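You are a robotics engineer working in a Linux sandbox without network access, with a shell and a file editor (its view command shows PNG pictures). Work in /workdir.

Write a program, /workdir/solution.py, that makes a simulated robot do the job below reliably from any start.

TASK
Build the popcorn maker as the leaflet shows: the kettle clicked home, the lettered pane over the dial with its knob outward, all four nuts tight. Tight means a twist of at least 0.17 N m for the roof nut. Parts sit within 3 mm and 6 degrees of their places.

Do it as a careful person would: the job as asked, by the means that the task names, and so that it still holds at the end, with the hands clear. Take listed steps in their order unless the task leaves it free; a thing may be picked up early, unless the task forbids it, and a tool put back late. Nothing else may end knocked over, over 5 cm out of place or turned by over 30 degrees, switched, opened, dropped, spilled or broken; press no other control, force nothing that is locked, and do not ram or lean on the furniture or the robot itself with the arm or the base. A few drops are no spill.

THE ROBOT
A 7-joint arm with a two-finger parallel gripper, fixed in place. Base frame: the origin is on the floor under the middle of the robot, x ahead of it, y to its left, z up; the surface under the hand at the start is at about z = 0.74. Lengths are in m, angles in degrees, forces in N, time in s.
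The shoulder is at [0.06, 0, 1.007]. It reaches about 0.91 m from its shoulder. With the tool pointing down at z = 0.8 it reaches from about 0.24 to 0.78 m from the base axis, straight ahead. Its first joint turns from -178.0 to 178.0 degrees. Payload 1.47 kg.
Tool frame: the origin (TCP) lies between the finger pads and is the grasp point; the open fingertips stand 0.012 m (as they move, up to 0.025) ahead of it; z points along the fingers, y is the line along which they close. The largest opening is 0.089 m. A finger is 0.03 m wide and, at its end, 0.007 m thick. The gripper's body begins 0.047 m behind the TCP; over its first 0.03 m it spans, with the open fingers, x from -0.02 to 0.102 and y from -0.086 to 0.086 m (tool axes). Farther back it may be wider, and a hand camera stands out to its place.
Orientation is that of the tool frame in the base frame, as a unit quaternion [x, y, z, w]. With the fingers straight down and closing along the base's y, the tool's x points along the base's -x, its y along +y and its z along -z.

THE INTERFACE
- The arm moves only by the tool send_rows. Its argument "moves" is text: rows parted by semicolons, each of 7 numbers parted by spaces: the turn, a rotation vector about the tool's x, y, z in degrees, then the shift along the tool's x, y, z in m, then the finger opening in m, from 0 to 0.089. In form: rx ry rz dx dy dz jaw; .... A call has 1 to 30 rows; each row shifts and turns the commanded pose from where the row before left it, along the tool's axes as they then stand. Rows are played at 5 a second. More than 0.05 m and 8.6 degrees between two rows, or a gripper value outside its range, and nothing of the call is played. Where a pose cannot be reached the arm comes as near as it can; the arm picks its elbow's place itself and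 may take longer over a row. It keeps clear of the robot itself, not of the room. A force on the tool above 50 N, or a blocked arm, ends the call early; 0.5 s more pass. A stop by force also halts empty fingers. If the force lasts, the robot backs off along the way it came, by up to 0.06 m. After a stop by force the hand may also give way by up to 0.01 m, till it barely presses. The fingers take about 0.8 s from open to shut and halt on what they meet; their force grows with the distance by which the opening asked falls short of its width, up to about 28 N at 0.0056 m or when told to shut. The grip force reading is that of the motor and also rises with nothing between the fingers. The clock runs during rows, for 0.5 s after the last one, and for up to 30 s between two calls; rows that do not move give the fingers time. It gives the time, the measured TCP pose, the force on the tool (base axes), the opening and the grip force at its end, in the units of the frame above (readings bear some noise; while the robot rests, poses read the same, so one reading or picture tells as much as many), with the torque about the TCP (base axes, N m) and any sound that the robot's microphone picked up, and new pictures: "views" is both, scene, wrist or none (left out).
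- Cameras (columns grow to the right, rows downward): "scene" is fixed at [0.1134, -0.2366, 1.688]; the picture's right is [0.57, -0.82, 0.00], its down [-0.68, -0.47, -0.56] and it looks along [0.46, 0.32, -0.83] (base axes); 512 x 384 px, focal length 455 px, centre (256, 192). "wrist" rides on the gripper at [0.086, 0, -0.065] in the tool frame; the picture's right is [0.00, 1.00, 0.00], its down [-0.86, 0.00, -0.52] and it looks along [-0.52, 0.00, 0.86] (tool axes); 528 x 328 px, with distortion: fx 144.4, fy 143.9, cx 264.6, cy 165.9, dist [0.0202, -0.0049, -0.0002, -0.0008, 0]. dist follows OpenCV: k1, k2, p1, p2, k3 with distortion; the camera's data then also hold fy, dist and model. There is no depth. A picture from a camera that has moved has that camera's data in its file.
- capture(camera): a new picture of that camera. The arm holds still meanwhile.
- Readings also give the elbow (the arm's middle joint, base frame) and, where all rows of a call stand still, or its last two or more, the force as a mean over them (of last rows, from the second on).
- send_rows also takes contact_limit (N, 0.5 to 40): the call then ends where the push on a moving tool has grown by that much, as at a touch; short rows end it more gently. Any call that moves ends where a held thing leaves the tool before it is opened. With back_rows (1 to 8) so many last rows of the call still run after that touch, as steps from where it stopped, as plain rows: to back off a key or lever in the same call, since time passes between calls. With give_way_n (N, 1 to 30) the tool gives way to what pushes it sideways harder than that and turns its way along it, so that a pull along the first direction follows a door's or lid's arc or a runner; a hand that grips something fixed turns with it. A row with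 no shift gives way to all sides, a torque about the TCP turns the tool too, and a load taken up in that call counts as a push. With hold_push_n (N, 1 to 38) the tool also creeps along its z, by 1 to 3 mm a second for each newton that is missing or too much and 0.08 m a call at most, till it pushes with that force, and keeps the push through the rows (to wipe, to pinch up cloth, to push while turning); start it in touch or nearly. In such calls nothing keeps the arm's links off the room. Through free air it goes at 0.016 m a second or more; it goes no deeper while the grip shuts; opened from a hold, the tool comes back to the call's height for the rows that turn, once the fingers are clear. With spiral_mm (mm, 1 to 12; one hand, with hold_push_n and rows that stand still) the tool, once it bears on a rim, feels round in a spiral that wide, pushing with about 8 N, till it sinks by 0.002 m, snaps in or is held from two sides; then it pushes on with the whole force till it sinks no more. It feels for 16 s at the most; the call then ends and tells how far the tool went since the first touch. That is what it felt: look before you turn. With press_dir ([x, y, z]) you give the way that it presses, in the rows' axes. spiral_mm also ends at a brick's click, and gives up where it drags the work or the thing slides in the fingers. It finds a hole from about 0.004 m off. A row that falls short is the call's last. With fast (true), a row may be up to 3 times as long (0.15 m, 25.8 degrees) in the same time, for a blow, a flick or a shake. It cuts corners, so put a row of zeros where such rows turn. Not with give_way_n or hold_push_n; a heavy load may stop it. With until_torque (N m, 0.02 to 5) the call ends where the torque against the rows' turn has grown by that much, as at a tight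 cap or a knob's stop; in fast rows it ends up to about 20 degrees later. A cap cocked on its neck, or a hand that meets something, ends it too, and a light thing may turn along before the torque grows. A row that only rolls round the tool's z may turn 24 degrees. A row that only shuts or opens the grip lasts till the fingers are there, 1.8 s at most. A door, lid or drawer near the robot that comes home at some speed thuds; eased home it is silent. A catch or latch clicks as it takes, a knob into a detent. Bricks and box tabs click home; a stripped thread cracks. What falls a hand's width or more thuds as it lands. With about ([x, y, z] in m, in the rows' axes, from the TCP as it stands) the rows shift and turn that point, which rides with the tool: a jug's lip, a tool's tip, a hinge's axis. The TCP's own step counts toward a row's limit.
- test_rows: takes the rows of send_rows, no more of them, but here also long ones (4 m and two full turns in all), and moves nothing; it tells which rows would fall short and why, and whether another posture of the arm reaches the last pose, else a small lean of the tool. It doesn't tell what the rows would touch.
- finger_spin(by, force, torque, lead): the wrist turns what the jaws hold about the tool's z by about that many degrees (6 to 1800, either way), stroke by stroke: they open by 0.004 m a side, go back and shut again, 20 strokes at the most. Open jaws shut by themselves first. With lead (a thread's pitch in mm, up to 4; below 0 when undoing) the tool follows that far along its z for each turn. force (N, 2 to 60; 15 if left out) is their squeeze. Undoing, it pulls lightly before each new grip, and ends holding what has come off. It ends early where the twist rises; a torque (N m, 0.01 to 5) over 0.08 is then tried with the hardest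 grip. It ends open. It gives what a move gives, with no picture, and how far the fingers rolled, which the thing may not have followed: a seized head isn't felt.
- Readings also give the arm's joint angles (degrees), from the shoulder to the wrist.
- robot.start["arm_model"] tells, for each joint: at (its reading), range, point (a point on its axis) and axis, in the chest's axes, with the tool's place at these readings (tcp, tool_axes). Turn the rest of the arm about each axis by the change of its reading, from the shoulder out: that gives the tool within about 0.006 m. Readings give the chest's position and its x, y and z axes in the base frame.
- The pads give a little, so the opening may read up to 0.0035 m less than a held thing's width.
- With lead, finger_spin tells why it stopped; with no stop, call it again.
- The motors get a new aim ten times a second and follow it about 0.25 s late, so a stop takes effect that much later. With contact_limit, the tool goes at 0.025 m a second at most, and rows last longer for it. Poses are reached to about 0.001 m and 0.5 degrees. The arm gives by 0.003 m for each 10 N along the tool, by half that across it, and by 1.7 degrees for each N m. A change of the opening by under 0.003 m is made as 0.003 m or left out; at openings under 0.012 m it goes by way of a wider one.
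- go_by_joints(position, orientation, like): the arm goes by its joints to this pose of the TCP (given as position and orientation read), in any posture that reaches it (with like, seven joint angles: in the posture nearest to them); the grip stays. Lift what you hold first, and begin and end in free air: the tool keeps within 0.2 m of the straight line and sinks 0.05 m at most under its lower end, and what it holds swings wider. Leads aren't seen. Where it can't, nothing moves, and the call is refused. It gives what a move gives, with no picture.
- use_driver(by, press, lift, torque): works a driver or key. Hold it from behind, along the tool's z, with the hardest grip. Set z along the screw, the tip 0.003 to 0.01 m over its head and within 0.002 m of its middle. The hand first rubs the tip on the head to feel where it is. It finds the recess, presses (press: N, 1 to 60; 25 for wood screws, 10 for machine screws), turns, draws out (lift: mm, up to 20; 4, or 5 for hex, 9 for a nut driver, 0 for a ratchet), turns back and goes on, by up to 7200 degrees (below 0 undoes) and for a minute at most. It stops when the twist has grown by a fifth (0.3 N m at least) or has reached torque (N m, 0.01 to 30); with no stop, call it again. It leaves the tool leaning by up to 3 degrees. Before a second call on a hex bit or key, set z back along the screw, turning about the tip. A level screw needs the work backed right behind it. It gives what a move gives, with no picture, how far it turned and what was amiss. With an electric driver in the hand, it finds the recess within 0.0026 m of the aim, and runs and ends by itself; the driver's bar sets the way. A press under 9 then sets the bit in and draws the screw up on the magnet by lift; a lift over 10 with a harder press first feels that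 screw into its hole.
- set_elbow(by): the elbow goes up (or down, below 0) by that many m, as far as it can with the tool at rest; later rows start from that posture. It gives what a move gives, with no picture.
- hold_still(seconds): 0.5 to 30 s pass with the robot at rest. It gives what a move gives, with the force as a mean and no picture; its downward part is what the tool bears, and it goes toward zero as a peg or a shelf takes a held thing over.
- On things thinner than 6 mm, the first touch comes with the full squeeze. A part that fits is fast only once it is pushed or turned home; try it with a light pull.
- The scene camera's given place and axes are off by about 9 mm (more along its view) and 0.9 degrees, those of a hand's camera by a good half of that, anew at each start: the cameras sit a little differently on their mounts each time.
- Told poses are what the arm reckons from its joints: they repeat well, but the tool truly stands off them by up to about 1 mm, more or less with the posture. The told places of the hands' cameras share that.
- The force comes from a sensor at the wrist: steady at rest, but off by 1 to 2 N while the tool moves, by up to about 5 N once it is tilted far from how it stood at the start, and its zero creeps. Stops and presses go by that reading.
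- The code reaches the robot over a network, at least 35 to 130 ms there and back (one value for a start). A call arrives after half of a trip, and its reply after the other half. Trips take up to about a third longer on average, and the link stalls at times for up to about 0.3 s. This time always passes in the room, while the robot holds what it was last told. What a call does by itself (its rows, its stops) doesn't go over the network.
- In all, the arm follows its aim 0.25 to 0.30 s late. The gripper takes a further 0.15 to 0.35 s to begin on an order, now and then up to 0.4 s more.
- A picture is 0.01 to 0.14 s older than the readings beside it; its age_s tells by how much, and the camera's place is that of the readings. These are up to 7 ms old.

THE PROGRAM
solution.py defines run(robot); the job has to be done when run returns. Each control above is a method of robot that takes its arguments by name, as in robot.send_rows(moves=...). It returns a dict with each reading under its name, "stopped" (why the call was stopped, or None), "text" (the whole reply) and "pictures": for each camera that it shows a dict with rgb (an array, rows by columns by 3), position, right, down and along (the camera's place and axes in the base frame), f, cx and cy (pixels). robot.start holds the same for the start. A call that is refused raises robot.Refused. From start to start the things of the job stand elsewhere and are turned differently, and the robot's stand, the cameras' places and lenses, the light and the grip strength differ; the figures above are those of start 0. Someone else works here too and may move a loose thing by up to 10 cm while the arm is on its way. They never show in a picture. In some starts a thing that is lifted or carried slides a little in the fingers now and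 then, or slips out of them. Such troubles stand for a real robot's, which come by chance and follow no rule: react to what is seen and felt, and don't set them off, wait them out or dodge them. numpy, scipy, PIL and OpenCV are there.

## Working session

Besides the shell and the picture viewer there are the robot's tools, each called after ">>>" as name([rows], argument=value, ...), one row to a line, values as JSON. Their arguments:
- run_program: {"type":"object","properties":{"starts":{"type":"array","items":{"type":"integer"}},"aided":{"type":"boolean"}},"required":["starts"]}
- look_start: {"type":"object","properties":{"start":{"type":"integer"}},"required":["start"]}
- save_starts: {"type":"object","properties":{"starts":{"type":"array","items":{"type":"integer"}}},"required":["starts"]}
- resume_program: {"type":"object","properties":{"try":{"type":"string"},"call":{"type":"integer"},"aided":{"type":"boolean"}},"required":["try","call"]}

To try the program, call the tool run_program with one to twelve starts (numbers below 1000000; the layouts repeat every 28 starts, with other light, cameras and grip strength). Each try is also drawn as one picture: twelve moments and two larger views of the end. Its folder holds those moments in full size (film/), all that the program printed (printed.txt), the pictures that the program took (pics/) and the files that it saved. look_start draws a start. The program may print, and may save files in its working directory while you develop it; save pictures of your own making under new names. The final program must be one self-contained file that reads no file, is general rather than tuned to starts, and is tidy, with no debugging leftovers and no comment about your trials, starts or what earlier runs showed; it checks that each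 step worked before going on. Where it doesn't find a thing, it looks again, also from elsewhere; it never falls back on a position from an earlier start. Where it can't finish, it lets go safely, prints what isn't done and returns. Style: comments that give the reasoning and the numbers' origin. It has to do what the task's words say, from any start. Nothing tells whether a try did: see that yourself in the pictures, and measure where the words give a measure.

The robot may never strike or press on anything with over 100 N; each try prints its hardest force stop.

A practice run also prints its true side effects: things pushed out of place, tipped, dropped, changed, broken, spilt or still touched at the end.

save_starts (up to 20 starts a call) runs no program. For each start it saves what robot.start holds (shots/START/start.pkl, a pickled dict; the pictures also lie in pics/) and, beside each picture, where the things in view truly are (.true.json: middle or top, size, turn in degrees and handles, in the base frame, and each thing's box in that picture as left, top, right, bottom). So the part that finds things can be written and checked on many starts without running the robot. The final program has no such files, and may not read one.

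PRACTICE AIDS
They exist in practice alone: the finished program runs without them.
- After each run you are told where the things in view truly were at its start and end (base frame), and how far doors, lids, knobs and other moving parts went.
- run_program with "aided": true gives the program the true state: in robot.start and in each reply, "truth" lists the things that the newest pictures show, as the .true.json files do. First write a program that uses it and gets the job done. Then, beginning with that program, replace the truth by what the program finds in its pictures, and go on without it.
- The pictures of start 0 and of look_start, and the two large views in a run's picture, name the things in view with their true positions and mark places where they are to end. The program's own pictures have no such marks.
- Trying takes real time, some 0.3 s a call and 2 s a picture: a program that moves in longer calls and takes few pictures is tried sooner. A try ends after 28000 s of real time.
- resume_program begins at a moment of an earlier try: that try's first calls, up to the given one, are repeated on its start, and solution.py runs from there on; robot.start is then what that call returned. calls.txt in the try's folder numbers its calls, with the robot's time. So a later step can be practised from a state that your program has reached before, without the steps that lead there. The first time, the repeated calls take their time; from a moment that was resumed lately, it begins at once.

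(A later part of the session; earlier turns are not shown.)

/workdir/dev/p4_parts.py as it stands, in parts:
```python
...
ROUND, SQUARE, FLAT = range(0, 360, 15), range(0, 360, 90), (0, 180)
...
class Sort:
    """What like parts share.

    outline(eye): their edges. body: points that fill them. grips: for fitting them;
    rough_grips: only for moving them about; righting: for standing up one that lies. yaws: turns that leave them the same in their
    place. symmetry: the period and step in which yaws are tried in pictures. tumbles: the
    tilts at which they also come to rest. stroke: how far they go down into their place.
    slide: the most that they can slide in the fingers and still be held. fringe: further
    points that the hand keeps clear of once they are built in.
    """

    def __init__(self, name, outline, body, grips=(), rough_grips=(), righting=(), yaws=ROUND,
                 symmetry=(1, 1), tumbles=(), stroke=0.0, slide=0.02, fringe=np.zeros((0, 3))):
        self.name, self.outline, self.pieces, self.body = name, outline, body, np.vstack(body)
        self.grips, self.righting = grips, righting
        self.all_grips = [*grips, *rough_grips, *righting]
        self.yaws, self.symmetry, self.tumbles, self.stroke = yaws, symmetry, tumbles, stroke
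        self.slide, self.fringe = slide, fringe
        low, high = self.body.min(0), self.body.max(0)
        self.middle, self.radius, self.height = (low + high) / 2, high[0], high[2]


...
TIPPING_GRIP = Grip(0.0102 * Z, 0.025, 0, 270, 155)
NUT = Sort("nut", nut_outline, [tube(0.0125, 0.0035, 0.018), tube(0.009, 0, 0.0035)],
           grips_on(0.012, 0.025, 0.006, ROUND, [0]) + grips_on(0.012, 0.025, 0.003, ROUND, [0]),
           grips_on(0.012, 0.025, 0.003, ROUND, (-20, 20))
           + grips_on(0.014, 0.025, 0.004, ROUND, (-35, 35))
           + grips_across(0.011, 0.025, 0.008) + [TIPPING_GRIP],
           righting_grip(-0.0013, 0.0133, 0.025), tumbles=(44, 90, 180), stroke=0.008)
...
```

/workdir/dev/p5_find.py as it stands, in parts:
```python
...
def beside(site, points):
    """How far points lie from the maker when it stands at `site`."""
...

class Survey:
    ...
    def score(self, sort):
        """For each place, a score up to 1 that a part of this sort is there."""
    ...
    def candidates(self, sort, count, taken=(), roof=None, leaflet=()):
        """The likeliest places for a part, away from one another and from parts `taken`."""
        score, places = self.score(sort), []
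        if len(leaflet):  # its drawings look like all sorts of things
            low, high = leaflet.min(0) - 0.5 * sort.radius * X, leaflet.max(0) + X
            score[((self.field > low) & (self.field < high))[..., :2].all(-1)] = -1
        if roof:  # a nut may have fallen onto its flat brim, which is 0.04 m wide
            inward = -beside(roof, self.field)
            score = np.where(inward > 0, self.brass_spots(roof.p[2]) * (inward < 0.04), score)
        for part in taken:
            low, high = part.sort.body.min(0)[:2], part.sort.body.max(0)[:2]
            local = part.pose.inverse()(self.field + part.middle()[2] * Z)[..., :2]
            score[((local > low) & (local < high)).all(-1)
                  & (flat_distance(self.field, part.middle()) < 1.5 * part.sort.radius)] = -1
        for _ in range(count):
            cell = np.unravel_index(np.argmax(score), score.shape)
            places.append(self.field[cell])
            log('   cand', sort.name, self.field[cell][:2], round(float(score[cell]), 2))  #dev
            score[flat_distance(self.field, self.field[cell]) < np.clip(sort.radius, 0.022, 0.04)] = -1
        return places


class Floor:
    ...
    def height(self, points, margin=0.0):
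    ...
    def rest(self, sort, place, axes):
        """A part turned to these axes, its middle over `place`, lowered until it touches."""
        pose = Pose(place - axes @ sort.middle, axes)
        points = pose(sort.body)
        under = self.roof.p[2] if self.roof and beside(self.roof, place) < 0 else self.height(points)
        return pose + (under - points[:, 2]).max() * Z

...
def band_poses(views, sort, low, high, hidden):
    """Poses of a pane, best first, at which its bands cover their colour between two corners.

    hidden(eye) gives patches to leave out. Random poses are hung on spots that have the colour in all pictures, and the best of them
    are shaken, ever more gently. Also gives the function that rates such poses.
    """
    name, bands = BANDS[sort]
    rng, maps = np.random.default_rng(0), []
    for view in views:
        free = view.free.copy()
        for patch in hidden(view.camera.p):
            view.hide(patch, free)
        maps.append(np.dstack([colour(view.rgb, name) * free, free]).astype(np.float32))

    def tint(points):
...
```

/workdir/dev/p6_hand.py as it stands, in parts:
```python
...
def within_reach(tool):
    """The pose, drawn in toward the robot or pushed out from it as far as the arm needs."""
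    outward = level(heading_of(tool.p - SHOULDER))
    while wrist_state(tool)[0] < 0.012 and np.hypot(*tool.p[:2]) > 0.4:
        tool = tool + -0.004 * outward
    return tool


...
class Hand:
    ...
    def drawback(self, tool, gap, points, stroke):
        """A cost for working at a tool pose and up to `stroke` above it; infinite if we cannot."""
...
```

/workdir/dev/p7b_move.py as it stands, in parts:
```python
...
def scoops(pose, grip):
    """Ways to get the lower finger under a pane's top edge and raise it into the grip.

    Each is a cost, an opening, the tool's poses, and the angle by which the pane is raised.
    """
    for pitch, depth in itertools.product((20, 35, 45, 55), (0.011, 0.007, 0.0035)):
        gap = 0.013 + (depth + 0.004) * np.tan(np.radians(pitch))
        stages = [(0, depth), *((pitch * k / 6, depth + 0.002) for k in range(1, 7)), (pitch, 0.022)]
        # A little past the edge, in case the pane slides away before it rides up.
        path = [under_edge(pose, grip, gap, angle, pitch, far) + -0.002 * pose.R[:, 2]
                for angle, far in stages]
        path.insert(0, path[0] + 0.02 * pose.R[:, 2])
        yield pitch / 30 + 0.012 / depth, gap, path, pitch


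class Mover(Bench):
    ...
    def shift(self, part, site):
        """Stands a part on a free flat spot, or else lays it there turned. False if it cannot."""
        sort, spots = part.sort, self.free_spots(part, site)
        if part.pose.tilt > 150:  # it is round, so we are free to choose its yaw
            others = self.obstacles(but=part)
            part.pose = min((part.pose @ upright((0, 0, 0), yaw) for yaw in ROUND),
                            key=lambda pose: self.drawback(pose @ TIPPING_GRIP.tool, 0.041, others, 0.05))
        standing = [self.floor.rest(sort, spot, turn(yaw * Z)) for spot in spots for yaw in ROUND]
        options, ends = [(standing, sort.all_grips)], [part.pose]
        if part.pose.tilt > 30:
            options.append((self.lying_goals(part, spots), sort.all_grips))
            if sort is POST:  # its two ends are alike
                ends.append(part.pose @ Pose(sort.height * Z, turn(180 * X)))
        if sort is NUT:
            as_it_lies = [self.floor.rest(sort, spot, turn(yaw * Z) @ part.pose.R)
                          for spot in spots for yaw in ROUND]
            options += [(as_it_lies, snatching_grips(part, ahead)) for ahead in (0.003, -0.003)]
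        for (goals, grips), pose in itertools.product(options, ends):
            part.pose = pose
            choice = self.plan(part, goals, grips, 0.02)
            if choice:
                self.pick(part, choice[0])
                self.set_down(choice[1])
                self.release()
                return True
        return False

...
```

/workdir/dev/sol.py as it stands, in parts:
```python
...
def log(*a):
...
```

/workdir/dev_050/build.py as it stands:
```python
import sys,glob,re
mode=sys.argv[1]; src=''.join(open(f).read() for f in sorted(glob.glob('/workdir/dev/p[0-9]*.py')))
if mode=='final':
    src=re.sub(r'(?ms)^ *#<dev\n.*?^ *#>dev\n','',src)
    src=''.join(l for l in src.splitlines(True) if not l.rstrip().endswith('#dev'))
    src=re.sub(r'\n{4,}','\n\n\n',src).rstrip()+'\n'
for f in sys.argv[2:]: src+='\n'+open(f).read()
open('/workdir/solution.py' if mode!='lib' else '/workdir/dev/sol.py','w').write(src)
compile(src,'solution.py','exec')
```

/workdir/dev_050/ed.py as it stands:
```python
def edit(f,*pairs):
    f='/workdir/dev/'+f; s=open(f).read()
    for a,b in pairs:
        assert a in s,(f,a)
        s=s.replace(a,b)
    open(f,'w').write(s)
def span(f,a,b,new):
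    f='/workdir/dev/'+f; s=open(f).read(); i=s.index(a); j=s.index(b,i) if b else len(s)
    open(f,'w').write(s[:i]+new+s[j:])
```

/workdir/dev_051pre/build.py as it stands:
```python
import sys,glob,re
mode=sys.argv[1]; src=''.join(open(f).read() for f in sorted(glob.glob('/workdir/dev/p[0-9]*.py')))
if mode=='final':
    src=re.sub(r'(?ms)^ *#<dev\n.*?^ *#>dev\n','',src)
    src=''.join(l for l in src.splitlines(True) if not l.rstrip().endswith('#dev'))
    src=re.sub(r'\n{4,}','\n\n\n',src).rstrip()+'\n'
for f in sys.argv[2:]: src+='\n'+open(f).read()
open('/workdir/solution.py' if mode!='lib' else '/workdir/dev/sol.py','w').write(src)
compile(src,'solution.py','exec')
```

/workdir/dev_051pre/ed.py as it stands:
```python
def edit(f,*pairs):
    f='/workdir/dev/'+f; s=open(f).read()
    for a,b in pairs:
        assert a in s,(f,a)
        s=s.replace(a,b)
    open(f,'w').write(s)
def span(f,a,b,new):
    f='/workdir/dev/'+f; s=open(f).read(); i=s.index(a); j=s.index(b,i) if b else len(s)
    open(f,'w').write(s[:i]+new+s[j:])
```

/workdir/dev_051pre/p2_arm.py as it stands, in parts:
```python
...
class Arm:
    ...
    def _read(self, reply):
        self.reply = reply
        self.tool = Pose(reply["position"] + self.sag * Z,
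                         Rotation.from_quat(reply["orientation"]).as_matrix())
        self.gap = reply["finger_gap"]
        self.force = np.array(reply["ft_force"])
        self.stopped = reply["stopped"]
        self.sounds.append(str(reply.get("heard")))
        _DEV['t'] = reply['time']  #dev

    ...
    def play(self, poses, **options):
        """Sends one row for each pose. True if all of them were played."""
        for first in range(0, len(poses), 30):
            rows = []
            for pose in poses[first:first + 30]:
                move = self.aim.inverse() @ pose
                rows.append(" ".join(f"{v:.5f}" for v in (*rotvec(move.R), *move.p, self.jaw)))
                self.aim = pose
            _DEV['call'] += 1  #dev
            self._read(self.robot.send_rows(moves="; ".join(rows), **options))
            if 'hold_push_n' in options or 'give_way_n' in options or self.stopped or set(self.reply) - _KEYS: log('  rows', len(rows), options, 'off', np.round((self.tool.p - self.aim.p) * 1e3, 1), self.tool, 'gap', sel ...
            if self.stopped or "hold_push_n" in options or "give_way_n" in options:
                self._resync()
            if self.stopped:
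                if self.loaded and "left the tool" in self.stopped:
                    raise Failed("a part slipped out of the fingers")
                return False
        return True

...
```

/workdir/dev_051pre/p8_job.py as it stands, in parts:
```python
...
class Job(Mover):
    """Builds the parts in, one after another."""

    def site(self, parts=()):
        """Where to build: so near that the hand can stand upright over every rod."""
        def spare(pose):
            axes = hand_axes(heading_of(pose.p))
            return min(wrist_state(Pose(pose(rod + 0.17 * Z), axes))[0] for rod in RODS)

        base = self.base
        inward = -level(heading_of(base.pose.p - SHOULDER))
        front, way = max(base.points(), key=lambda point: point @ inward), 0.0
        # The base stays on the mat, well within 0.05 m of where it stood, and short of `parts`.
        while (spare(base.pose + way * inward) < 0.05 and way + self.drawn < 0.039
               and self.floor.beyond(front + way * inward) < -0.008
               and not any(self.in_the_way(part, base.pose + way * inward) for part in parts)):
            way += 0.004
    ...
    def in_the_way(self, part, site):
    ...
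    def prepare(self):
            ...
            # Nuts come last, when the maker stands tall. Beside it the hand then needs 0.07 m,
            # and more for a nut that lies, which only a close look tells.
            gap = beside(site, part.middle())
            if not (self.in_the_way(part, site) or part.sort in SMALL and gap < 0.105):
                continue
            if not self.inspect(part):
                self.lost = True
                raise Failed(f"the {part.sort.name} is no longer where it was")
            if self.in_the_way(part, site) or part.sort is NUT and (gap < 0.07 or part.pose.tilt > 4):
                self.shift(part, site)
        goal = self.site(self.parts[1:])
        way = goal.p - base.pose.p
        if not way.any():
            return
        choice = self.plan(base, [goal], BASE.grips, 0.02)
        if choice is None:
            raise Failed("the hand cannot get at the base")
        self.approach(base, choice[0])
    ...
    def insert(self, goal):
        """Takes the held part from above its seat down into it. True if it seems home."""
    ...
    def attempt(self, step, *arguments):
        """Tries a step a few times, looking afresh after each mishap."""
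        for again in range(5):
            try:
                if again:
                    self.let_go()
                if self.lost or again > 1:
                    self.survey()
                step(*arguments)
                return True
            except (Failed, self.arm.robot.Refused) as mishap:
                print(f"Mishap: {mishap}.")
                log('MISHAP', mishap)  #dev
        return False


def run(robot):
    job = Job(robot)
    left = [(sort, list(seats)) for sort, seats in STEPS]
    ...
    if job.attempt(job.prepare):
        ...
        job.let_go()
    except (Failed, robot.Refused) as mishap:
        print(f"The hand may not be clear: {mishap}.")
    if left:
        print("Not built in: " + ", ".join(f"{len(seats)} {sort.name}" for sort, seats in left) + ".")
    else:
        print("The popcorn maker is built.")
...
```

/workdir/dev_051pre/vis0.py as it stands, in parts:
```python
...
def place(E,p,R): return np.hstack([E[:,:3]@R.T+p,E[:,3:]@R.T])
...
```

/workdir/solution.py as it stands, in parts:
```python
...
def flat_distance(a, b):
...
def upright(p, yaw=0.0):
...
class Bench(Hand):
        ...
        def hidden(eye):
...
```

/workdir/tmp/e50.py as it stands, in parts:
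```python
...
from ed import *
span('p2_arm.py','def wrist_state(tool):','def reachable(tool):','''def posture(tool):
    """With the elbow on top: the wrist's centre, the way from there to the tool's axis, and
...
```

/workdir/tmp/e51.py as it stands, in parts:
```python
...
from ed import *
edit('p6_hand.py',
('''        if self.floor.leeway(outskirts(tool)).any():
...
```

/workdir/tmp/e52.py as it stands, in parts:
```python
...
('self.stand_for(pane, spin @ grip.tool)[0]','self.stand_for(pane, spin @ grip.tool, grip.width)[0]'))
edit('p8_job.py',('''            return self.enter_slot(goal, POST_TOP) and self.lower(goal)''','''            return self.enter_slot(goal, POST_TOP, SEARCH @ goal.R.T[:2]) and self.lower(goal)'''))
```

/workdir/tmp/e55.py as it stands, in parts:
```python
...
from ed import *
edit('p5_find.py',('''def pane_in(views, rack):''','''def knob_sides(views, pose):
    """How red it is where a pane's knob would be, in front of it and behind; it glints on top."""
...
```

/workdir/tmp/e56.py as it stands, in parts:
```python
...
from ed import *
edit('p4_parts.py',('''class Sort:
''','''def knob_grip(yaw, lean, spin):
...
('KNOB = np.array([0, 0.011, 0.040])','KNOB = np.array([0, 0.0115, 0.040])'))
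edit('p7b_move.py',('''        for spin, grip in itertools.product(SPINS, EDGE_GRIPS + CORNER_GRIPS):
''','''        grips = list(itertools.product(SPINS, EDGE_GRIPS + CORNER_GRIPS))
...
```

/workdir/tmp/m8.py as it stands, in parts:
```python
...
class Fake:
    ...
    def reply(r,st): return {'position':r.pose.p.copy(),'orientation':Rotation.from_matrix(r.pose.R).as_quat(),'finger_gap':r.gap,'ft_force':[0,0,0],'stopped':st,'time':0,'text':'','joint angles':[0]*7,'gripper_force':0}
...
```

```bash
cd /workdir && cat > tmp/e100.py <<'EOF'
import sys; sys.path.insert(0,'dev')
from ed import *
edit('p4_parts.py',('''    outline(eye): their edges. body: points that fill them. grips: for fitting them;
    rough_grips: only for moving them about; righting: for standing up one that lies. yaws: turns that leave them the same in their
    place. symmetry: the period and step in which yaws are tried in pictures. tumbles: the
    tilts at which they also come to rest. stroke: how far they go down into their place.
    slide: the most that they can slide in the fingers and still be held. fringe: further
    points that the hand keeps clear of once they are built in.
''','''    outline(eye): their edges. body: points that fill them. grips: for fitting them;
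    rough_grips: only for moving them about; righting: for standing up one that lies. yaws:
    turns that leave them the same in their place. symmetry: the period and step in which yaws
    are tried in pictures. tumbles: the tilts at which they also come to rest. stroke: how far
    they go down into their place. slide: the most that they can slide in the fingers and still
    be held. fringe: further points that the hand keeps clear of once they are built in.
'''))
edit('p5_find.py',('''            score[flat_distance(self.field, self.field[cell]) < np.clip(sort.radius, 0.022, 0.04)] = -1
''','''            near = flat_distance(self.field, self.field[cell]) < np.clip(sort.radius, 0.022, 0.04)
            score[near] = -1
'''),('''        under = self.roof.p[2] if self.roof and beside(self.roof, place) < 0 else self.height(points)
''','''        on_roof = self.roof and beside(self.roof, place) < 0
        under = self.roof.p[2] if on_roof else self.height(points)
'''),('''    hidden(eye) gives patches to leave out. Random poses are hung on spots that have the colour in all pictures, and the best of them
    are shaken, ever more gently. Also gives the function that rates such poses.
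''','''    hidden(eye) gives patches to leave out. Random poses are hung on spots that have the colour
    in all pictures, and the best of them are shaken, ever more gently. Also gives the function
    that rates such poses.
'''))
edit('p7b_move.py',('''        stages = [(0, depth), *((pitch * k / 6, depth + 0.002) for k in range(1, 7)), (pitch, 0.022)]
''','''        rising = [(pitch * k / 6, depth + 0.002) for k in range(1, 7)]
        stages = [(0, depth), *rising, (pitch, 0.022)]
'''),('''            part.pose = min((part.pose @ upright((0, 0, 0), yaw) for yaw in ROUND),
                            key=lambda pose: self.drawback(pose @ TIPPING_GRIP.tool, 0.041, others, 0.05))
''','''            part.pose = min(
                (part.pose @ upright((0, 0, 0), yaw) for yaw in ROUND),
                key=lambda pose: self.drawback(pose @ TIPPING_GRIP.tool, 0.041, others, 0.05))
'''))
edit('p8_job.py',('''            if self.in_the_way(part, site) or part.sort is NUT and (gap < 0.07 or part.pose.tilt > 4):
''','''            cramped = part.sort is NUT and (gap < 0.07 or part.pose.tilt > 4)
            if cramped or self.in_the_way(part, site):
'''),('''        print("Not built in: " + ", ".join(f"{len(seats)} {sort.name}" for sort, seats in left) + ".")
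''','''        missing = ", ".join(f"{len(seats)} {sort.name}" for sort, seats in left)
        print(f"Not built in: {missing}.")
'''))
edit('p2_arm.py',('''        self.force = np.array(reply["ft_force"])
''','''        self.force = np.array(reply["ft_force"])  #dev
'''),(''' or "hold_push_n" in options or "give_way_n" in options:''',''' or "hold_push_n" in options:'''))
edit('p6_hand.py',('"""The pose, drawn in toward the robot or pushed out from it as far as the arm needs."""','"""The pose, drawn in toward the robot as far as the arm needs to reach it."""'))
EOF
python3 tmp/e100.py; python3 dev/build.py final;  awk 'length>100' solution.py; grep -n "\.force" solution.py; cat dev/p6_hand.py
```

```text
# ---------------------------------------------------------------------------- handling

def clearance(tool, gap, points):
    """The distance from the hand to the nearest of some points."""
    local = tool.inverse()(points)
    local = local[(np.abs(local - (0.02, 0, -0.12)) < (0.11, 0.12, 0.18)).all(1)]
    if len(local) == 0:
        return 0.03
    boxes = hand_boxes(gap)
    outside = np.maximum(boxes[:, None, 0] - local, local - boxes[:, None, 1]).clip(0)
    return np.sqrt((outside ** 2).sum(2).min())


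def arm_clearance(tool, points):
    """The distance from the middle line of the wrist and forearm to the nearest of some points."""
    wrist, aside, forearm = posture(tool)
    middles = wrist + np.vstack([0.076 * aside, np.outer(spread(0, 0.2, 0.04), -forearm)])
    return distance.cdist(middles, points).min()


@functools.lru_cache
def hand_points(gap):
    return np.vstack([corners(box) for box in hand_boxes(gap)])


def outskirts(tool):
    """Points as far out to the sides as the open hand and the wrist's joints reach."""
    return np.vstack([tool(hand_points(OPEN)), tool(-0.247 * Z) + np.outer((-0.09, 0.09), Y)])


def within_reach(tool):
    """The pose, drawn in toward the robot as far as the arm needs to reach it."""
    outward = level(heading_of(tool.p - SHOULDER))
    while wrist_state(tool)[0] < 0.012 and np.hypot(*tool.p[:2]) > 0.4:
        tool = tool + -0.004 * outward
    return tool


def viewpoint(camera, heading, lean):
    axes = hand_axes(heading, lean)
    return within_reach(Pose(camera - axes @ CAMERA.p, axes))


def rise(tool):
    """The way out from a grip: as near to straight up as the fingers' faces allow."""
    return unit(Z - tool.R[2, 1] * tool.R[:, 1])


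def short_of(tool, grip, way):
    """The tool's pose so far short of a grip that it takes at a pose."""
    return tool + way * (-tool.R[:, 2] if grip.head_on else rise(tool))


class Hand:
    """Moves among the parts, picks them up, carries them and sets them down."""

    def __init__(self, robot):
        self.arm = Arm(robot)
        self.mount = np.zeros(6)  # the camera's shift and turn from where it is said to be
        self.floor = None
        self.pegs = self.leaflet = np.zeros((0, 3))  # points on them
        self.parts = []
        self.lost = True          # whether a survey is due
        self.misses = []          # tool poses at which a grip went wrong
        self.held = None          # the part in the fingers,
        self.hold = None          # its pose in the tool frame,
        self.grip = None          # the way it was taken,
        self.sighted = None       # and where the camera sees it, which is off by a little

    def snap(self):
        _DEV['call'] += 1; _DEV['pic'] += 1  #dev
        reply = self.arm.robot.capture(camera="wrist")
        view = View(reply["pictures"]["wrist"], self.arm.tool.p, self.arm.gap, self.mount)
        #<dev
        view.number = _DEV['pic']; view.truth = reply.get('truth')
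        with open('pics.txt', 'a') as f: f.write(_json.dumps({'n': _DEV['pic'], 'tcp': self.arm.tool.p.tolist(), 'gap': self.arm.gap, 'mount': self.mount.tolist(), 'held': self.held and self.held.sort.name, 'hold': self.held and [self.hold.p.tolist(), self.hold.R.tolist()], 'truth': view.truth, 'tag': _DEV.get('tag')}) + '\n')
        #>dev
        return view

    def obstacles(self, but=None):
        parts = [part for part in self.parts if part not in (but, self.held)]
        return np.vstack([self.pegs, self.leaflet] + [part.points() for part in parts]
                         + [part.pose(part.sort.fringe) for part in parts if part.built])

    def above_all(self, tool):
        """The pose raised until the hand and its load clear everything that stands."""
        bottom = tool(hand_points(self.arm.jaw))[:, 2].min()
        if self.held:
            sort = self.held.sort
            bottom = min(bottom, (tool @ self.hold)(sort.body)[:, 2].min() - sort.slide + 0.01)
        roofed = any(part.sort is ROOF and part.built for part in self.parts)
        skyline = MAT + DECK + ROD_TOP + (0.030 if roofed else 0)
        return tool + max(0, skyline + 0.015 - bottom) * Z

    def kept_in(self, tool):
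        return tool + self.floor.leeway(outskirts(tool)) if self.floor else tool

    def climb(self, tool):
        heights = spread(tool.p[2], self.above_all(tool).p[2], 0.04)
        return [within_reach(tool.at_height(z)) for z in heights[1:]]

    def travel(self, target, rest=0):
        """Goes up, across and down to a pose."""
        if self.twisted(60) and not self.held:
            self.start_afresh()
        up, down = [self.arm.aim] + self.climb(self.arm.aim), self.climb(target)[::-1] + [target]
        # A turn of the hand can swing its load lower than it hangs at either end.
        across = [within_reach(self.kept_in(self.above_all(tool)))
                  for tool in between(up[-1], down[0], 0.045)]
        self.arm.go(*up[1:], *across[:-1], *down, rest=rest)

    def twisted(self, limit):
        """The elbow drifts aside over many moves, and would take joints to their stops."""
        return abs(self.arm.reply["joint angles"][2]) > limit

    def withdraw(self):
        """Rises over everything."""
        if not self.twisted(45):
            self.arm.go(self.arm.aim, *self.climb(self.arm.aim))
        if self.twisted(45):
            log('  elbow', self.arm.reply['joint angles'])  #dev
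            self.start_afresh()

    def start_afresh(self):
        """Unwinds the arm. Going by joints may sink the tool by 0.05 m, so it rises first."""
        safe = self.above_all(self.arm.aim + -0.05 * Z) + 0.05 * Z
        if safe.p[2] > self.arm.aim.p[2] + 0.001:
            self.arm.play(between(self.arm.aim, self.above_all(self.arm.aim), 0.04))
            self.arm.play(between(self.arm.aim, within_reach(safe), 0.04))
        self.arm.untwist(Pose((0.46, 0.2, max(1.04, safe.p[2])), hand_axes(0, 10)))

    def look(self, camera, heading=0.0, lean=0.0):
        """A picture with the camera at a place, or as much higher as it takes to be clear."""
        tool, obstacles = self.kept_in(viewpoint(camera, heading, lean)), self.obstacles()
        while clearance(tool, OPEN, obstacles) < 0.015 and tool.p[2] < 1.1:
            tool = within_reach(tool + 0.01 * Z)
        self.travel(tool, rest=1)
        return self.snap()

    def look_at(self, points, camera):
        """A picture from a place, with the hand turned so that it shows the points well."""
        def cost(choice):
            tool = self.kept_in(viewpoint(camera, *choice))
            lens = tool @ CAMERA
            x, y, z = lens.inverse()(points).T
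            # The part of the picture that is sharp and lies above the fingers.
            inside = (np.abs(x) < 1.3 * z) & (-0.9 * z < y) & (y < 0.12 * z)
            return (10 * (not reachable(tool)) - 5 * inside.mean() + choice[1] / 60
                    + 30 * flat_distance(lens.p, camera) + np.abs(x / z).mean() / 2
                    + abs(wrap(choice[0] - self.arm.aim.yaw)) / 360)

        azimuth = heading_of(camera - SHOULDER)
        choices = itertools.product(azimuth + np.arange(-120, 121, 30), (0, 15, 30))
        return self.look(camera, *min(choices, key=cost))

    def drawback(self, tool, gap, points, stroke):
        """A cost for working at a tool pose and up to `stroke` above it; infinite if we cannot."""
        top = tool + stroke * Z
        if tool.tilt < 120 or not (reachable(tool) and reachable(top)):
            return np.inf
        if self.floor.leeway(outskirts(tool)).any():
            return np.inf
        # A hand that leans far brings the arm, whose joints are 0.07 m in radius, low down.
        if tool.tilt < 145 and arm_clearance(tool, points) < 0.075:
            return np.inf
        hand = tool(hand_points(gap))
        room = clearance(tool, gap, points)
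        if room < 0.001 or (hand[:, 2] - self.floor.height(hand, 0.002)).min() < 0.0004:
            return np.inf
        spare, bend, roll = wrist_state(top)
        return ((max(0, 0.012 - room) / 0.005) ** 2 + (max(0, 0.04 - spare) / 0.02) ** 2
                + (roll / 110) ** 4 + max(0, 30 - bend) / 15 + (180 - tool.tilt) / 24)

    def path_cost(self, tools, gap, points):
        """The worst drawback along some poses, given a clear way down to them and up again."""
        worst = 0
        for tool in tools:
            worst = max(worst, self.drawback(tool, gap, points, 0.03))
            if worst == np.inf:
                return worst
        shafts = [tool + z * Z for tool in (tools[0], tools[-1]) for z in (0.03, 0.06, 0.1)]
        return worst if all(clearance(tool, gap, points) > 0.003 for tool in shafts) else np.inf

    def mishandled(self, tool):
        """How often a grip at about this pose has gone wrong."""
        return sum(np.linalg.norm(miss.p - tool.p) < 0.015
                   and np.linalg.norm(rotvec(miss.R @ tool.R.T)) < 40 for miss in self.misses)

    def plan(self, part, goals, grips, stroke):
        """The best grip and goal: reachable and clear both where the part is and where it goes."""
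        others, known = self.obstacles(but=part), {}
        best, choice = np.inf, None
        for grip in grips:
            tool = part.pose @ grip.tool
            first = self.drawback(tool, grip.opening, others, 0.05)
            # Pads that close on a slope would push the part away along the table.
            first += (tool.R[2, 1] / 0.15) ** 2 if abs(tool.R[2, 1]) < 0.35 else np.inf
            first += 4 * self.mishandled(tool)
            if clearance(tool, grip.width, others) < 0.001:
                continue  # the fingers would shut on something else as well
            for goal in goals if first < best else []:
                there = goal @ grip.tool
                key = np.round(np.append(there.p * 1000, there.R * 100)).astype(int).tobytes()
                if key not in known:
                    known[key] = self.drawback(there, grip.width + 0.004, others, stroke + 0.02)
                if first + known[key] < best:
                    best, choice = first + known[key], (grip, goal)
        log('plan', part.sort.name, part.pose, round(best, 2), choice and (part.pose @ choice[0].tool, choice[1] @ choice[0].tool))  #dev
        return choice

    def close_on(self, part, grip):
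        """From just above a grip, goes down and shuts the fingers."""
        arm, tool = self.arm, part.pose @ grip.tool
        arm.go(short_of(tool, grip, 0.04))
        if not arm.push(tool, step=0.005, contact_limit=4):
            raise Failed(f"the fingers met something on their way to the {part.sort.name}")
        arm.settle(tool, 0.0005, tries=3)
        arm.grip(0)
        # The pads give, so the opening reads a little under the width.
        least = max(0.001, grip.width - 0.004 if grip.exact else grip.width / 2)
        if not least < arm.gap < grip.width + 0.002:
            raise Failed(f"the fingers missed the {part.sort.name}")
        hold = arm.tool.inverse() @ part.pose
        # The fingers have drawn the part to the middle between them, and square to their faces.
        closing = hold.R @ grip.tool.R[:, 1]
        if grip.exact and (part.sort.yaws is ROUND or part.sort is ROOF):
            closing = unit(Y - hold.R[1, 2] * hold.R[:, 2])
        axes = turn(np.degrees(np.cross(closing, Y))) @ hold.R
        self.hold = Pose(hold(grip.spot) * (1, 0, 1) - axes @ grip.spot, axes)
        self.held, self.grip, arm.loaded = part, grip, True
        _DEV['tag'] = 'gripped ' + part.sort.name  #dev
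        self.sighted = None
        if grip.exact and part.sort not in PANES:  # the camera sees a pane only edge on
            self.sighted, _ = self.fit_held(self.snap(), self.hold)

    def approach(self, part, grip):
        """Goes to just above a grip, and looks whether the part is still there."""
        self.arm.jaw = grip.opening
        tool = part.pose @ grip.tool
        self.travel(short_of(tool, grip, 0.045), rest=1)
        if part.sort not in PANES:  # from there a pane shows only its edge
            _DEV['tag'] = 'pregrasp ' + part.sort.name  #dev
            view = self.snap()
            pose, _ = fit_pose([view], part.sort.outline, part.pose, (0.001, 0.001, 0, 0, 0, 1))
            seen = resemblance([view], part.sort, pose)
            log('  pregrasp', part.sort.name, round(seen, 2), np.round((pose.p - part.pose.p) * 1e3, 1)); dbg('pre', view, placed(part.sort.outline(pose.inverse()(view.camera.p)), pose))  #dev
            if seen < 0.25:
                self.lost = True
                raise Failed(f"the {part.sort.name} is no longer where it was")
            part.pose = pose

    def pick(self, part, grip):
        self.misses.append(part.pose @ grip.tool)
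        self.approach(part, grip)
        self.close_on(part, grip)
        self.misses.pop()
        # What had to be snatched may lie under an overhang, so it is drawn back along the fingers.
        self.arm.go(self.arm.aim + 0.03 * (Z if grip.exact else -self.arm.aim.R[:, 2]), step=0.007)

    def fit_held(self, view, hold):
        """The held part's pose in the tool frame; it can only slide or swing between the pads."""
        sort, pads = self.held.sort, view.tool @ Pose(self.grip.pads)
        pose, _ = fit_pose([view], sort.outline, view.tool @ hold,
                           (0.001, 0.0003, 0.002, 0.3, 2, 0.5), about=pads)
        return view.tool.inverse() @ pose, resemblance([view], sort, pose)

    def watch_held(self):
        """Takes a picture, and follows the held part if it has slid in the fingers."""
        view, sort = self.snap(), self.held.sort
        #<dev
        tr = ''
        if view.truth:
            c = (view.tool @ self.hold)(sort.middle); t = min(view.truth, key=lambda t: np.linalg.norm(c - t['centre']))
            tr = f"TRUE {np.round((t['centre'] - c) * 1e3, 1)} tilt {t['tilt']} vs {(view.tool @ self.hold).tilt:.0f}"
        if sort in PANES: log('  held', sort.name, tr)
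        #>dev
        if self.sighted is None:
            return view
        pads = Pose(self.grip.pads)
        drops = np.outer(np.arange(-0.004, 0.021, 0.001), -Z)
        guesses = []
        for swing in range(-20, 21, 2):
            pose = view.tool @ moved(self.sighted, np.array([0, 0, 0, 0, swing, 0]), pads)
            scores = likeness([view], sort.outline, pose, drops)
            guesses.append((scores.max(), view.tool.inverse() @ (pose + drops[scores.argmax()])))
        seen, score = self.fit_held(view, max(guesses, key=lambda guess: guess[0])[1])
        still = resemblance([view], sort, view.tool @ self.sighted)
        change = seen @ self.sighted.inverse()
        slid = score > still + 0.12
        #<dev
        log('  held', sort.name, 'like', round(still, 2), round(score, 2), 'SLID' if slid else '', 'd', np.round(view.tool.R @ ((change @ self.hold)(sort.middle) - self.hold(sort.middle)) * 1e3, 1), round(rotvec(change.R)[1], 1), tr)
        dbg('held', view, placed(sort.outline((view.tool @ seen).inverse()(view.camera.p)), view.tool @ seen))
        #>dev
        if slid:
            self.hold, self.sighted = change @ self.hold, seen
        for piece in sort.pieces:
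            view.hide((view.tool @ self.hold)(piece))
        return view

    def above(self, goal):
        """How far the held part still stands above its goal."""
        return (self.arm.tool @ self.hold).p[2] - goal.p[2]

    def feel(self, force, spiral=None):
        """Presses straight down, if need be feeling round for a hole."""
        options = {"spiral_mm": spiral} if spiral else {}
        self.arm.play([self.arm.aim] * 3, hold_push_n=force,
                      press_dir=(-self.arm.aim.R[2]).tolist(), **options)
        if not self.arm.stopped:
            # The robot's aim now lies deeper than the tool, by what the arm gives.
            self.arm.aim = self.arm.aim + -force / 1500 * Z

    def release(self):
        arm = self.arm
        self.held.pose = arm.tool @ self.hold
        self.held, arm.loaded = None, False
        arm.grip(self.grip.width + 0.006)
        arm.go(arm.aim + 0.03 * rise(arm.aim), step=0.01)

    def set_down(self, goal):
        """Carries the held part to a goal, and lowers it there until it touches."""
        self.travel(goal @ self.hold.inverse() + 0.025 * Z, rest=1)
        self.watch_held()
        self.arm.go(goal @ self.hold.inverse() + 0.015 * Z)
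        self.arm.push(self.arm.aim + -0.025 * Z, step=0.003, contact_limit=3)

    def touch(self, point, aside):
        """Shuts the fingers and feels how far something stands above a point; None if nothing.

        The hand stands `aside`, in its own axes.
        """
        arm = self.arm
        axes = hand_axes(arm.aim.yaw)
        tool = Pose(point + axes @ aside + tip_length(0) * Z, axes)
        arm.go(arm.aim + max(0, tool.p[2] + 0.02 - arm.aim.p[2]) * Z)
        arm.grip(0)
        arm.go(tool.at_height(arm.aim.p[2]), rest=1)
        if arm.push(tool + -0.005 * Z, step=0.003, contact_limit=2):
            return None
        log('  touch', round((arm.tool.p[2] - tool.p[2]) * 1e3, 1))  #dev
        return arm.tool.p[2] - tool.p[2]
```

```bash
cd /workdir && cat dev/p7_look.py
```

```text
# ---------------------------------------------------------------------------- looking

KIT = {ROOF: 1, CATCHER: 1, POST: 4, RACK: 4, KETTLE: 1, LID: 1, NUT: 4, STIRRER: 1, PANE: 3,
       HATCH: 1}


def nearest_views(views, place, count=4):
    point = place + MAT * Z
    shown = [view for view in views if view.shows(view.project([point]))[0]]
    return sorted(shown or views, key=lambda view: flat_distance(view.camera.p, point))[:count]


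class Bench(Hand):
    """Knows where everything is, and looks again when it is not."""

    def __init__(self, robot):
        super().__init__(robot)
        self.base = None
        self.surveys = 0
        self.drawn = 0.0  # how far the base has been slid

    def overview(self):
        """Eight pictures that cover the table; each time from somewhat different places."""
        self.start_afresh()
        self.arm.jaw, offset = OPEN, 0.06 * ((self.surveys + 1) % 3 - 1)
        self.surveys += 1
        _DEV['tag'] = 'survey'  #dev
        across = np.array([0.44, 0.20, -0.04, -0.28]) + offset
        return ([self.look(np.array([0.50, y, 1.09]), 0, 8) for y in across]
                + [self.look(np.array([0.69, y, 1.09]), 0, 25) for y in across[::-1]])

    def calibrate(self, views):
        """Fits the base and the camera's mount together to pictures with the hand turned."""
        base, mount = self.base.pose, self.mount
        _DEV['tag'] = 'calibrate'  #dev
        azimuth = heading_of(base.p - SHOULDER)
        close = [self.look(base.p + out * level(azimuth + way) + 0.24 * Z, azimuth + way, lean)
                 for way, lean, out in ((100, 0, 0.11), (50, 28, 0), (0, 0, 0.08), (-50, 28, 0),
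                                        (-100, 0, 0.11))]
        # First only the deck's rim, which cannot be mistaken; then its sockets too.
        for edges, reaches in ((base_outline(Z)[:64], (12, 10, 8, 6, 4)),
                               (base_outline(Z), (2, 1.5, 1.2))):
            def model(x, fresh):
                seen = placed(edges, moved(base, x[:6], Pose(base.p)))
                return [(view.mount_at(mount + x[6:]), seen) for view in close]

            x, quality = fit_edges(model, (0.01, 0.01, 0.004, 0, 0, 3, 0.01, 0.01, 0.01, 1, 1, 1),
                                   reaches)
            base, mount = moved(base, x[:6], Pose(base.p)), mount + x[6:]
        log('cal', base, mount, quality)  #dev
        if quality < 0.6:
            raise Failed("the pictures of the base do not agree")
        self.base.pose, self.mount = base, mount
        for view in views + close:
            view.mount_at(mount).mask_hand()
        return close

    def move_base(self, pose):
        change = pose @ self.base.pose.inverse()
        for part in self.parts:
            if part.built:
                part.pose = change @ part.pose

    def find_base(self, views):
        survey = Survey(views)
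        floor = self.floor or Floor(survey)
        place = survey.candidates(BASE, 1)[0]
        score, base = recognise(nearest_views(views, place), [BASE], place, floor)
        if score < 0.15:  # before its calibration the camera may be off by some pixels
            raise Failed("the base was not found")
        return base.pose

    def front_view(self, base):
        """A picture of the base's near face, which the others show only at a glancing angle."""
        toward_robot = level(heading_of(SHOULDER - base.p))
        face = base.p + 0.08 * toward_robot - 0.025 * Z
        return self.look_at(face[None], face + 0.12 * toward_robot + 0.22 * Z)

    def regain_base(self, views):
        """Looks closely for the base where it stood, and failing that all over the table."""
        stood = self.base.pose
        with contextlib.suppress(Failed):
            return self.measure_base(self.close_looks(self.base))
        try:
            pose = self.find_base(views)
            self.move_base(toward_dial(views + [self.front_view(pose)], pose))
            self.measure_base(self.close_looks(self.base))
        except Failed:
            self.move_base(stood)
            raise

    def survey(self):
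        """Looks over the table and finds all that is not built in yet."""
        views = self.overview()
        if self.floor is None:
            self.base = Part(BASE, self.find_base(views))
            self.base.built, self.parts = True, [self.base]
            views += self.calibrate(views)
            views.append(self.front_view(self.base.pose))
            self.base.pose = toward_dial(views, self.base.pose)
            self.floor = Floor(Survey(views))
            self.pegs = self.floor.pose(PEGS)
            self.leaflet = leaflet_points(self.maps(views), self.floor)
        elif self.base_likeness(nearest_views(views, self.base.pose.p * (1, 1, 0))) < 0.4:
            self.regain_base(views)
        self.find_parts(views)
        self.arm.correct_heights(MAT + DECK - self.base.pose.p[2])
        self.move_base(self.base.pose.at_height(MAT + DECK))
        self.lost = False

    def maps(self, views):
        """Maps that end 0.1 m beside the mat: farther out are other people's things."""
        reach = np.array([0.0, self.floor.HALF[1] + 0.1])
        middle = self.floor.pose.p[:2]
        return Survey(views, middle - reach - (0.38, 0), middle + reach + (0.28, 0))

    def wanted(self, *sorts):
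        """How many parts of these sorts are not built in yet."""
        return (sum(KIT[sort] for sort in sorts)
                - sum(part.built and part.sort in sorts for part in self.parts))

    def find_parts(self, views):
        self.parts = [part for part in self.parts if part.built or part.astray()]
        survey = self.maps(views)
        roof = self.floor.roof = None if self.wanted(ROOF) else self.base.pose + 0.1255 * Z
        under_roof = [part for part in self.parts if roof and part.sort is not NUT]
        for sort in (ROOF, CATCHER, POST, RACK, KETTLE, LID, NUT):
            sorts = [sort]
            if sort is NUT:
                # Other brass would confuse the search for the small parts.
                sorts = [small for small in SMALL if self.wanted(small)]
                for view, part in itertools.product(views, self.parts):
                    if part.sort is POST:
                        view.hide(part.pose(corners([(-0.012, -0.012, 0), (0.012, 0.012, 0.126)])))
                survey = self.maps(views)
            count, spare = self.wanted(*sorts), 6 if sort is POST else 3
            taken = [part for part in self.parts if not (part in under_roof or part.astray())]
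            places = count and survey.candidates(sort, count + spare, taken, roof, self.leaflet)
            found = [recognise(nearest_views(views, place), sorts, place, self.floor)
                     for place in places or []]
            for score, part in sorted(found, key=by_score):
                apart = [flat_distance(part.middle(), other.middle()) > 0.015 for other in taken]
                if count and score > 0.3 and all(apart):
                    log('found', part.sort.name, part.pose, round(score, 2))  #dev
                    part.certainty = score
                    self.parts.append(part)
                    taken.append(part)
                    count -= 1
        for rack in self.free_racks(0.004, 0.012) if self.wanted(*PANES) else []:
            pane = pane_in(nearest_views(views, rack.pose.p * (1, 1, 0), 6), rack.pose)
            # A clear pane is easily missed from afar, so only a close look may empty a rack.
            pane = pane or Part(PANE, rack.pose)
            pane.rack = rack
            self.parts.append(pane)

    def free_racks(self, aside, height, but=None):
        """The racks with no pane so near to the slot's sides, up to a height."""
        panes = [part for part in self.parts if part.sort in PANES and part is not but]
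        return [rack for rack in self.parts if rack.sort is RACK
                and not any((np.abs(rack.pose.inverse()(pane.points())) < (0.065, aside, height))
                            .all(1).any() for pane in panes)]

    def close_looks(self, part):
        """Pictures of a part from three sides."""
        self.arm.jaw = OPEN
        self.withdraw()
        points = part.points()
        scale = 0.8 if part.sort in SMALL else 1.0
        over = part.middle() * (1, 1, 0) + (points[:, 2].max() + 0.135 * scale) * Z
        azimuth = heading_of(over - SHOULDER)
        offsets = [0.07 * scale * level(azimuth + way) for way in (60, -60, 180)]
        if part.astray():
            offsets = [0.11 * level(azimuth + way) for way in (36, 108, 180, -108, -36)]
        elif part.sort in PANES:  # only its band shows well, and only from in front or behind
            points = points[points[:, 2] > points[:, 2].max() - 0.03]
            back = azimuth + wrap(part.pose.yaw + 90 - azimuth, 180)
            offsets = [0.08 * level(back + way) for way in (0, -160, 160)]
        _DEV['tag'] = 'close ' + part.sort.name  #dev
        return [self.look_at(points, over + offset) for offset in offsets]

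    def spot(self, pane, views, reach):
        """Finds a fallen pane in pictures, within reach of where it is thought to be."""
        def hidden(eye):
            known = [patch for part in self.parts if part is not pane
                     for patch in patches(part, BANDS[pane.sort][0], eye)]
            return known + [self.leaflet] if len(self.leaflet) else known

        low, high = ([*(pane.middle()[:2] + way * np.array(reach)), z]
                     for way, z in ((-1, TABLE), (1, MAT + DECK + ROD_TOP + 0.01)))
        results = [stray_pane(views, pane.sort, low, high, hidden)]
        if pane.certainty and abs(pane.pose.R[2, 1]) < 0.12:  # it was left standing in a slot
            results.append(settled_pane(views, pane))
        score, seen = min(results, key=by_score)
        log('spot', pane.sort.name, seen and (seen.middle(), seen.pose), round(score, 2))  #dev
        for v in views[-5:] if seen else []: dbg('stray', v, placed(sheet_outline(BANDS[pane.sort][1], seen.pose.inverse()(v.camera.p)), seen.pose))  #dev
        if score > 0.25:
            points = seen.points()  # half its thickness keeps these off the floor
            pane.pose = seen.pose + max(0, *(self.floor.height(points) + 0.0015 - points[:, 2])) * Z
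        return score

    def trace(self, pane):
        """Closes in on a fallen pane. False if it is nowhere about."""
        if not pane.certainty:
            # It may have struck the others; and their bands must not be taken for its own.
            for other in [part for part in self.parts if part.rack and not part.built]:
                if not self.inspect(other):
                    self.parts.remove(other)
        views = []
        for _ in range(3):
            thought = pane.middle()
            views = views[-5:] + self.close_looks(pane)
            score = self.spot(pane, views, (0.2, 0.2))
            if np.linalg.norm(pane.middle() - thought) < 0.04:
                break
        pane.certainty = float(score > 0.33)
        return score > 0.33

    def inspect(self, part):
        """Measures a loose part from near by. False if it is not where it was seen."""
        if part.astray():
            return self.trace(part)
        views = self.close_looks(part)
        if part.sort in PANES:
            part.rack.pose = recognise(views, [RACK], part.rack.pose.p, self.floor)[1].pose
            seen = pane_in(views, part.rack.pose)
        else:
            sorts = list(filter(self.wanted, SMALL)) if part.sort in SMALL else [part.sort]
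            score, seen = recognise(views, sorts, part.middle(), self.floor)
            log('inspect', seen.sort.name, seen.pose, round(score, 2), np.round((seen.middle() - part.middle()) * 1e3, 1))  #dev
            seen = seen if score > 0.4 else None
        if seen:
            part.sort, part.pose, part.certainty = seen.sort, seen.pose, 1.0
        for v in views: dbg(part.sort.name, v, placed(part.sort.outline(part.pose.inverse()(v.camera.p)), part.pose))  #dev
        return seen is not None

    def seek(self, sort, passed=()):
        """A loose part of a sort, other than those `passed` over, freshly measured."""
        kin = next((family for family in (SMALL, PANES) if sort in family), [sort])
        for attempt in range(2):
            if attempt:
                self.survey()
            loose = [part for part in self.parts
                     if part.sort in kin and not part.built and part not in passed]
            # First a fallen pane, which may be in the way; then the farthest part, while it has
            # the most seats to choose from; then look-alikes.
            loose.sort(key=lambda part: -np.hypot(*part.pose.p[:2]) - part.astray()
                       if part.sort is sort else part.certainty)
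            for part in loose:
                if part not in self.parts:
                    continue
                if not self.inspect(part):
                    self.parts.remove(part)
                    if PANE not in kin:
                        break  # it has been moved, and may now be in the way
                elif part.sort is sort:
                    return part
        if sort in PANES:  # it is in no rack, so it may lie anywhere
            views, pane = self.overview(), Part(sort, self.floor.pose)
            self.spot(pane, views, self.floor.HALF + (0.16, 0.1))
            self.parts.append(pane)
            if self.trace(pane):
                return pane
            self.parts.remove(pane)
        raise Failed(f"no {sort.name} was found")

    def base_edges(self):
        """The base's outline; once the roof is on, that hides the deck and takes its place."""
        if not self.wanted(ROOF):
            return lambda eye: placed(roof_outline(eye), Pose(POST_TOP * Z))
        return base_outline

    def base_likeness(self, views):
        return likeness(views, self.base_edges(), self.base.pose)[0]

    def measure_base(self, views, sigma=0.003):
        pose, quality = fit_pose(views, self.base_edges(), self.base.pose,
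                                 (sigma, sigma, 0, 0, 0, 600 * sigma))
        log('  base', pose, 'q', round(quality, 2), np.round((pose.p - self.base.pose.p) * 1e3, 1), round(wrap(pose.yaw - self.base.pose.yaw), 2))  #dev
        if quality < 0.25:
            self.lost = True
            raise Failed("the base is no longer where it was")
        self.move_base(pose)
```

```bash
cd /workdir && cat > tmp/e101.py <<'EOF'
import sys; sys.path.insert(0,'dev')
from ed import *
edit('p8_job.py',('''            except (Failed, self.arm.robot.Refused) as mishap:
                print(f"Mishap: {mishap}.")
                log('MISHAP', mishap)  #dev
''','''            except self.mishaps as mishap:
                print(f"Mishap: {mishap}.")
                log('MISHAP', mishap, '' if isinstance(mishap, Failed) else _tb.format_exc())  #dev
'''),('''    except (Failed, robot.Refused) as mishap:
''','''    except job.mishaps as mishap:
'''),('''    """Builds the parts in, one after another."""

''','''    """Builds the parts in, one after another."""

    def __init__(self, robot):
        super().__init__(robot)
        # The last two come from a search or a fit that finds nothing to work on.
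        self.mishaps = (Failed, robot.Refused, ValueError, IndexError)

'''))
EOF
python3 tmp/e101.py; python3 dev/build.py final; awk 'length>100' solution.py; python3 -c "import ast;ast.parse(open('solution.py').read())"; python3 dev/build.py dev; cp -r dev dev_053
```

```text
(no output)
```

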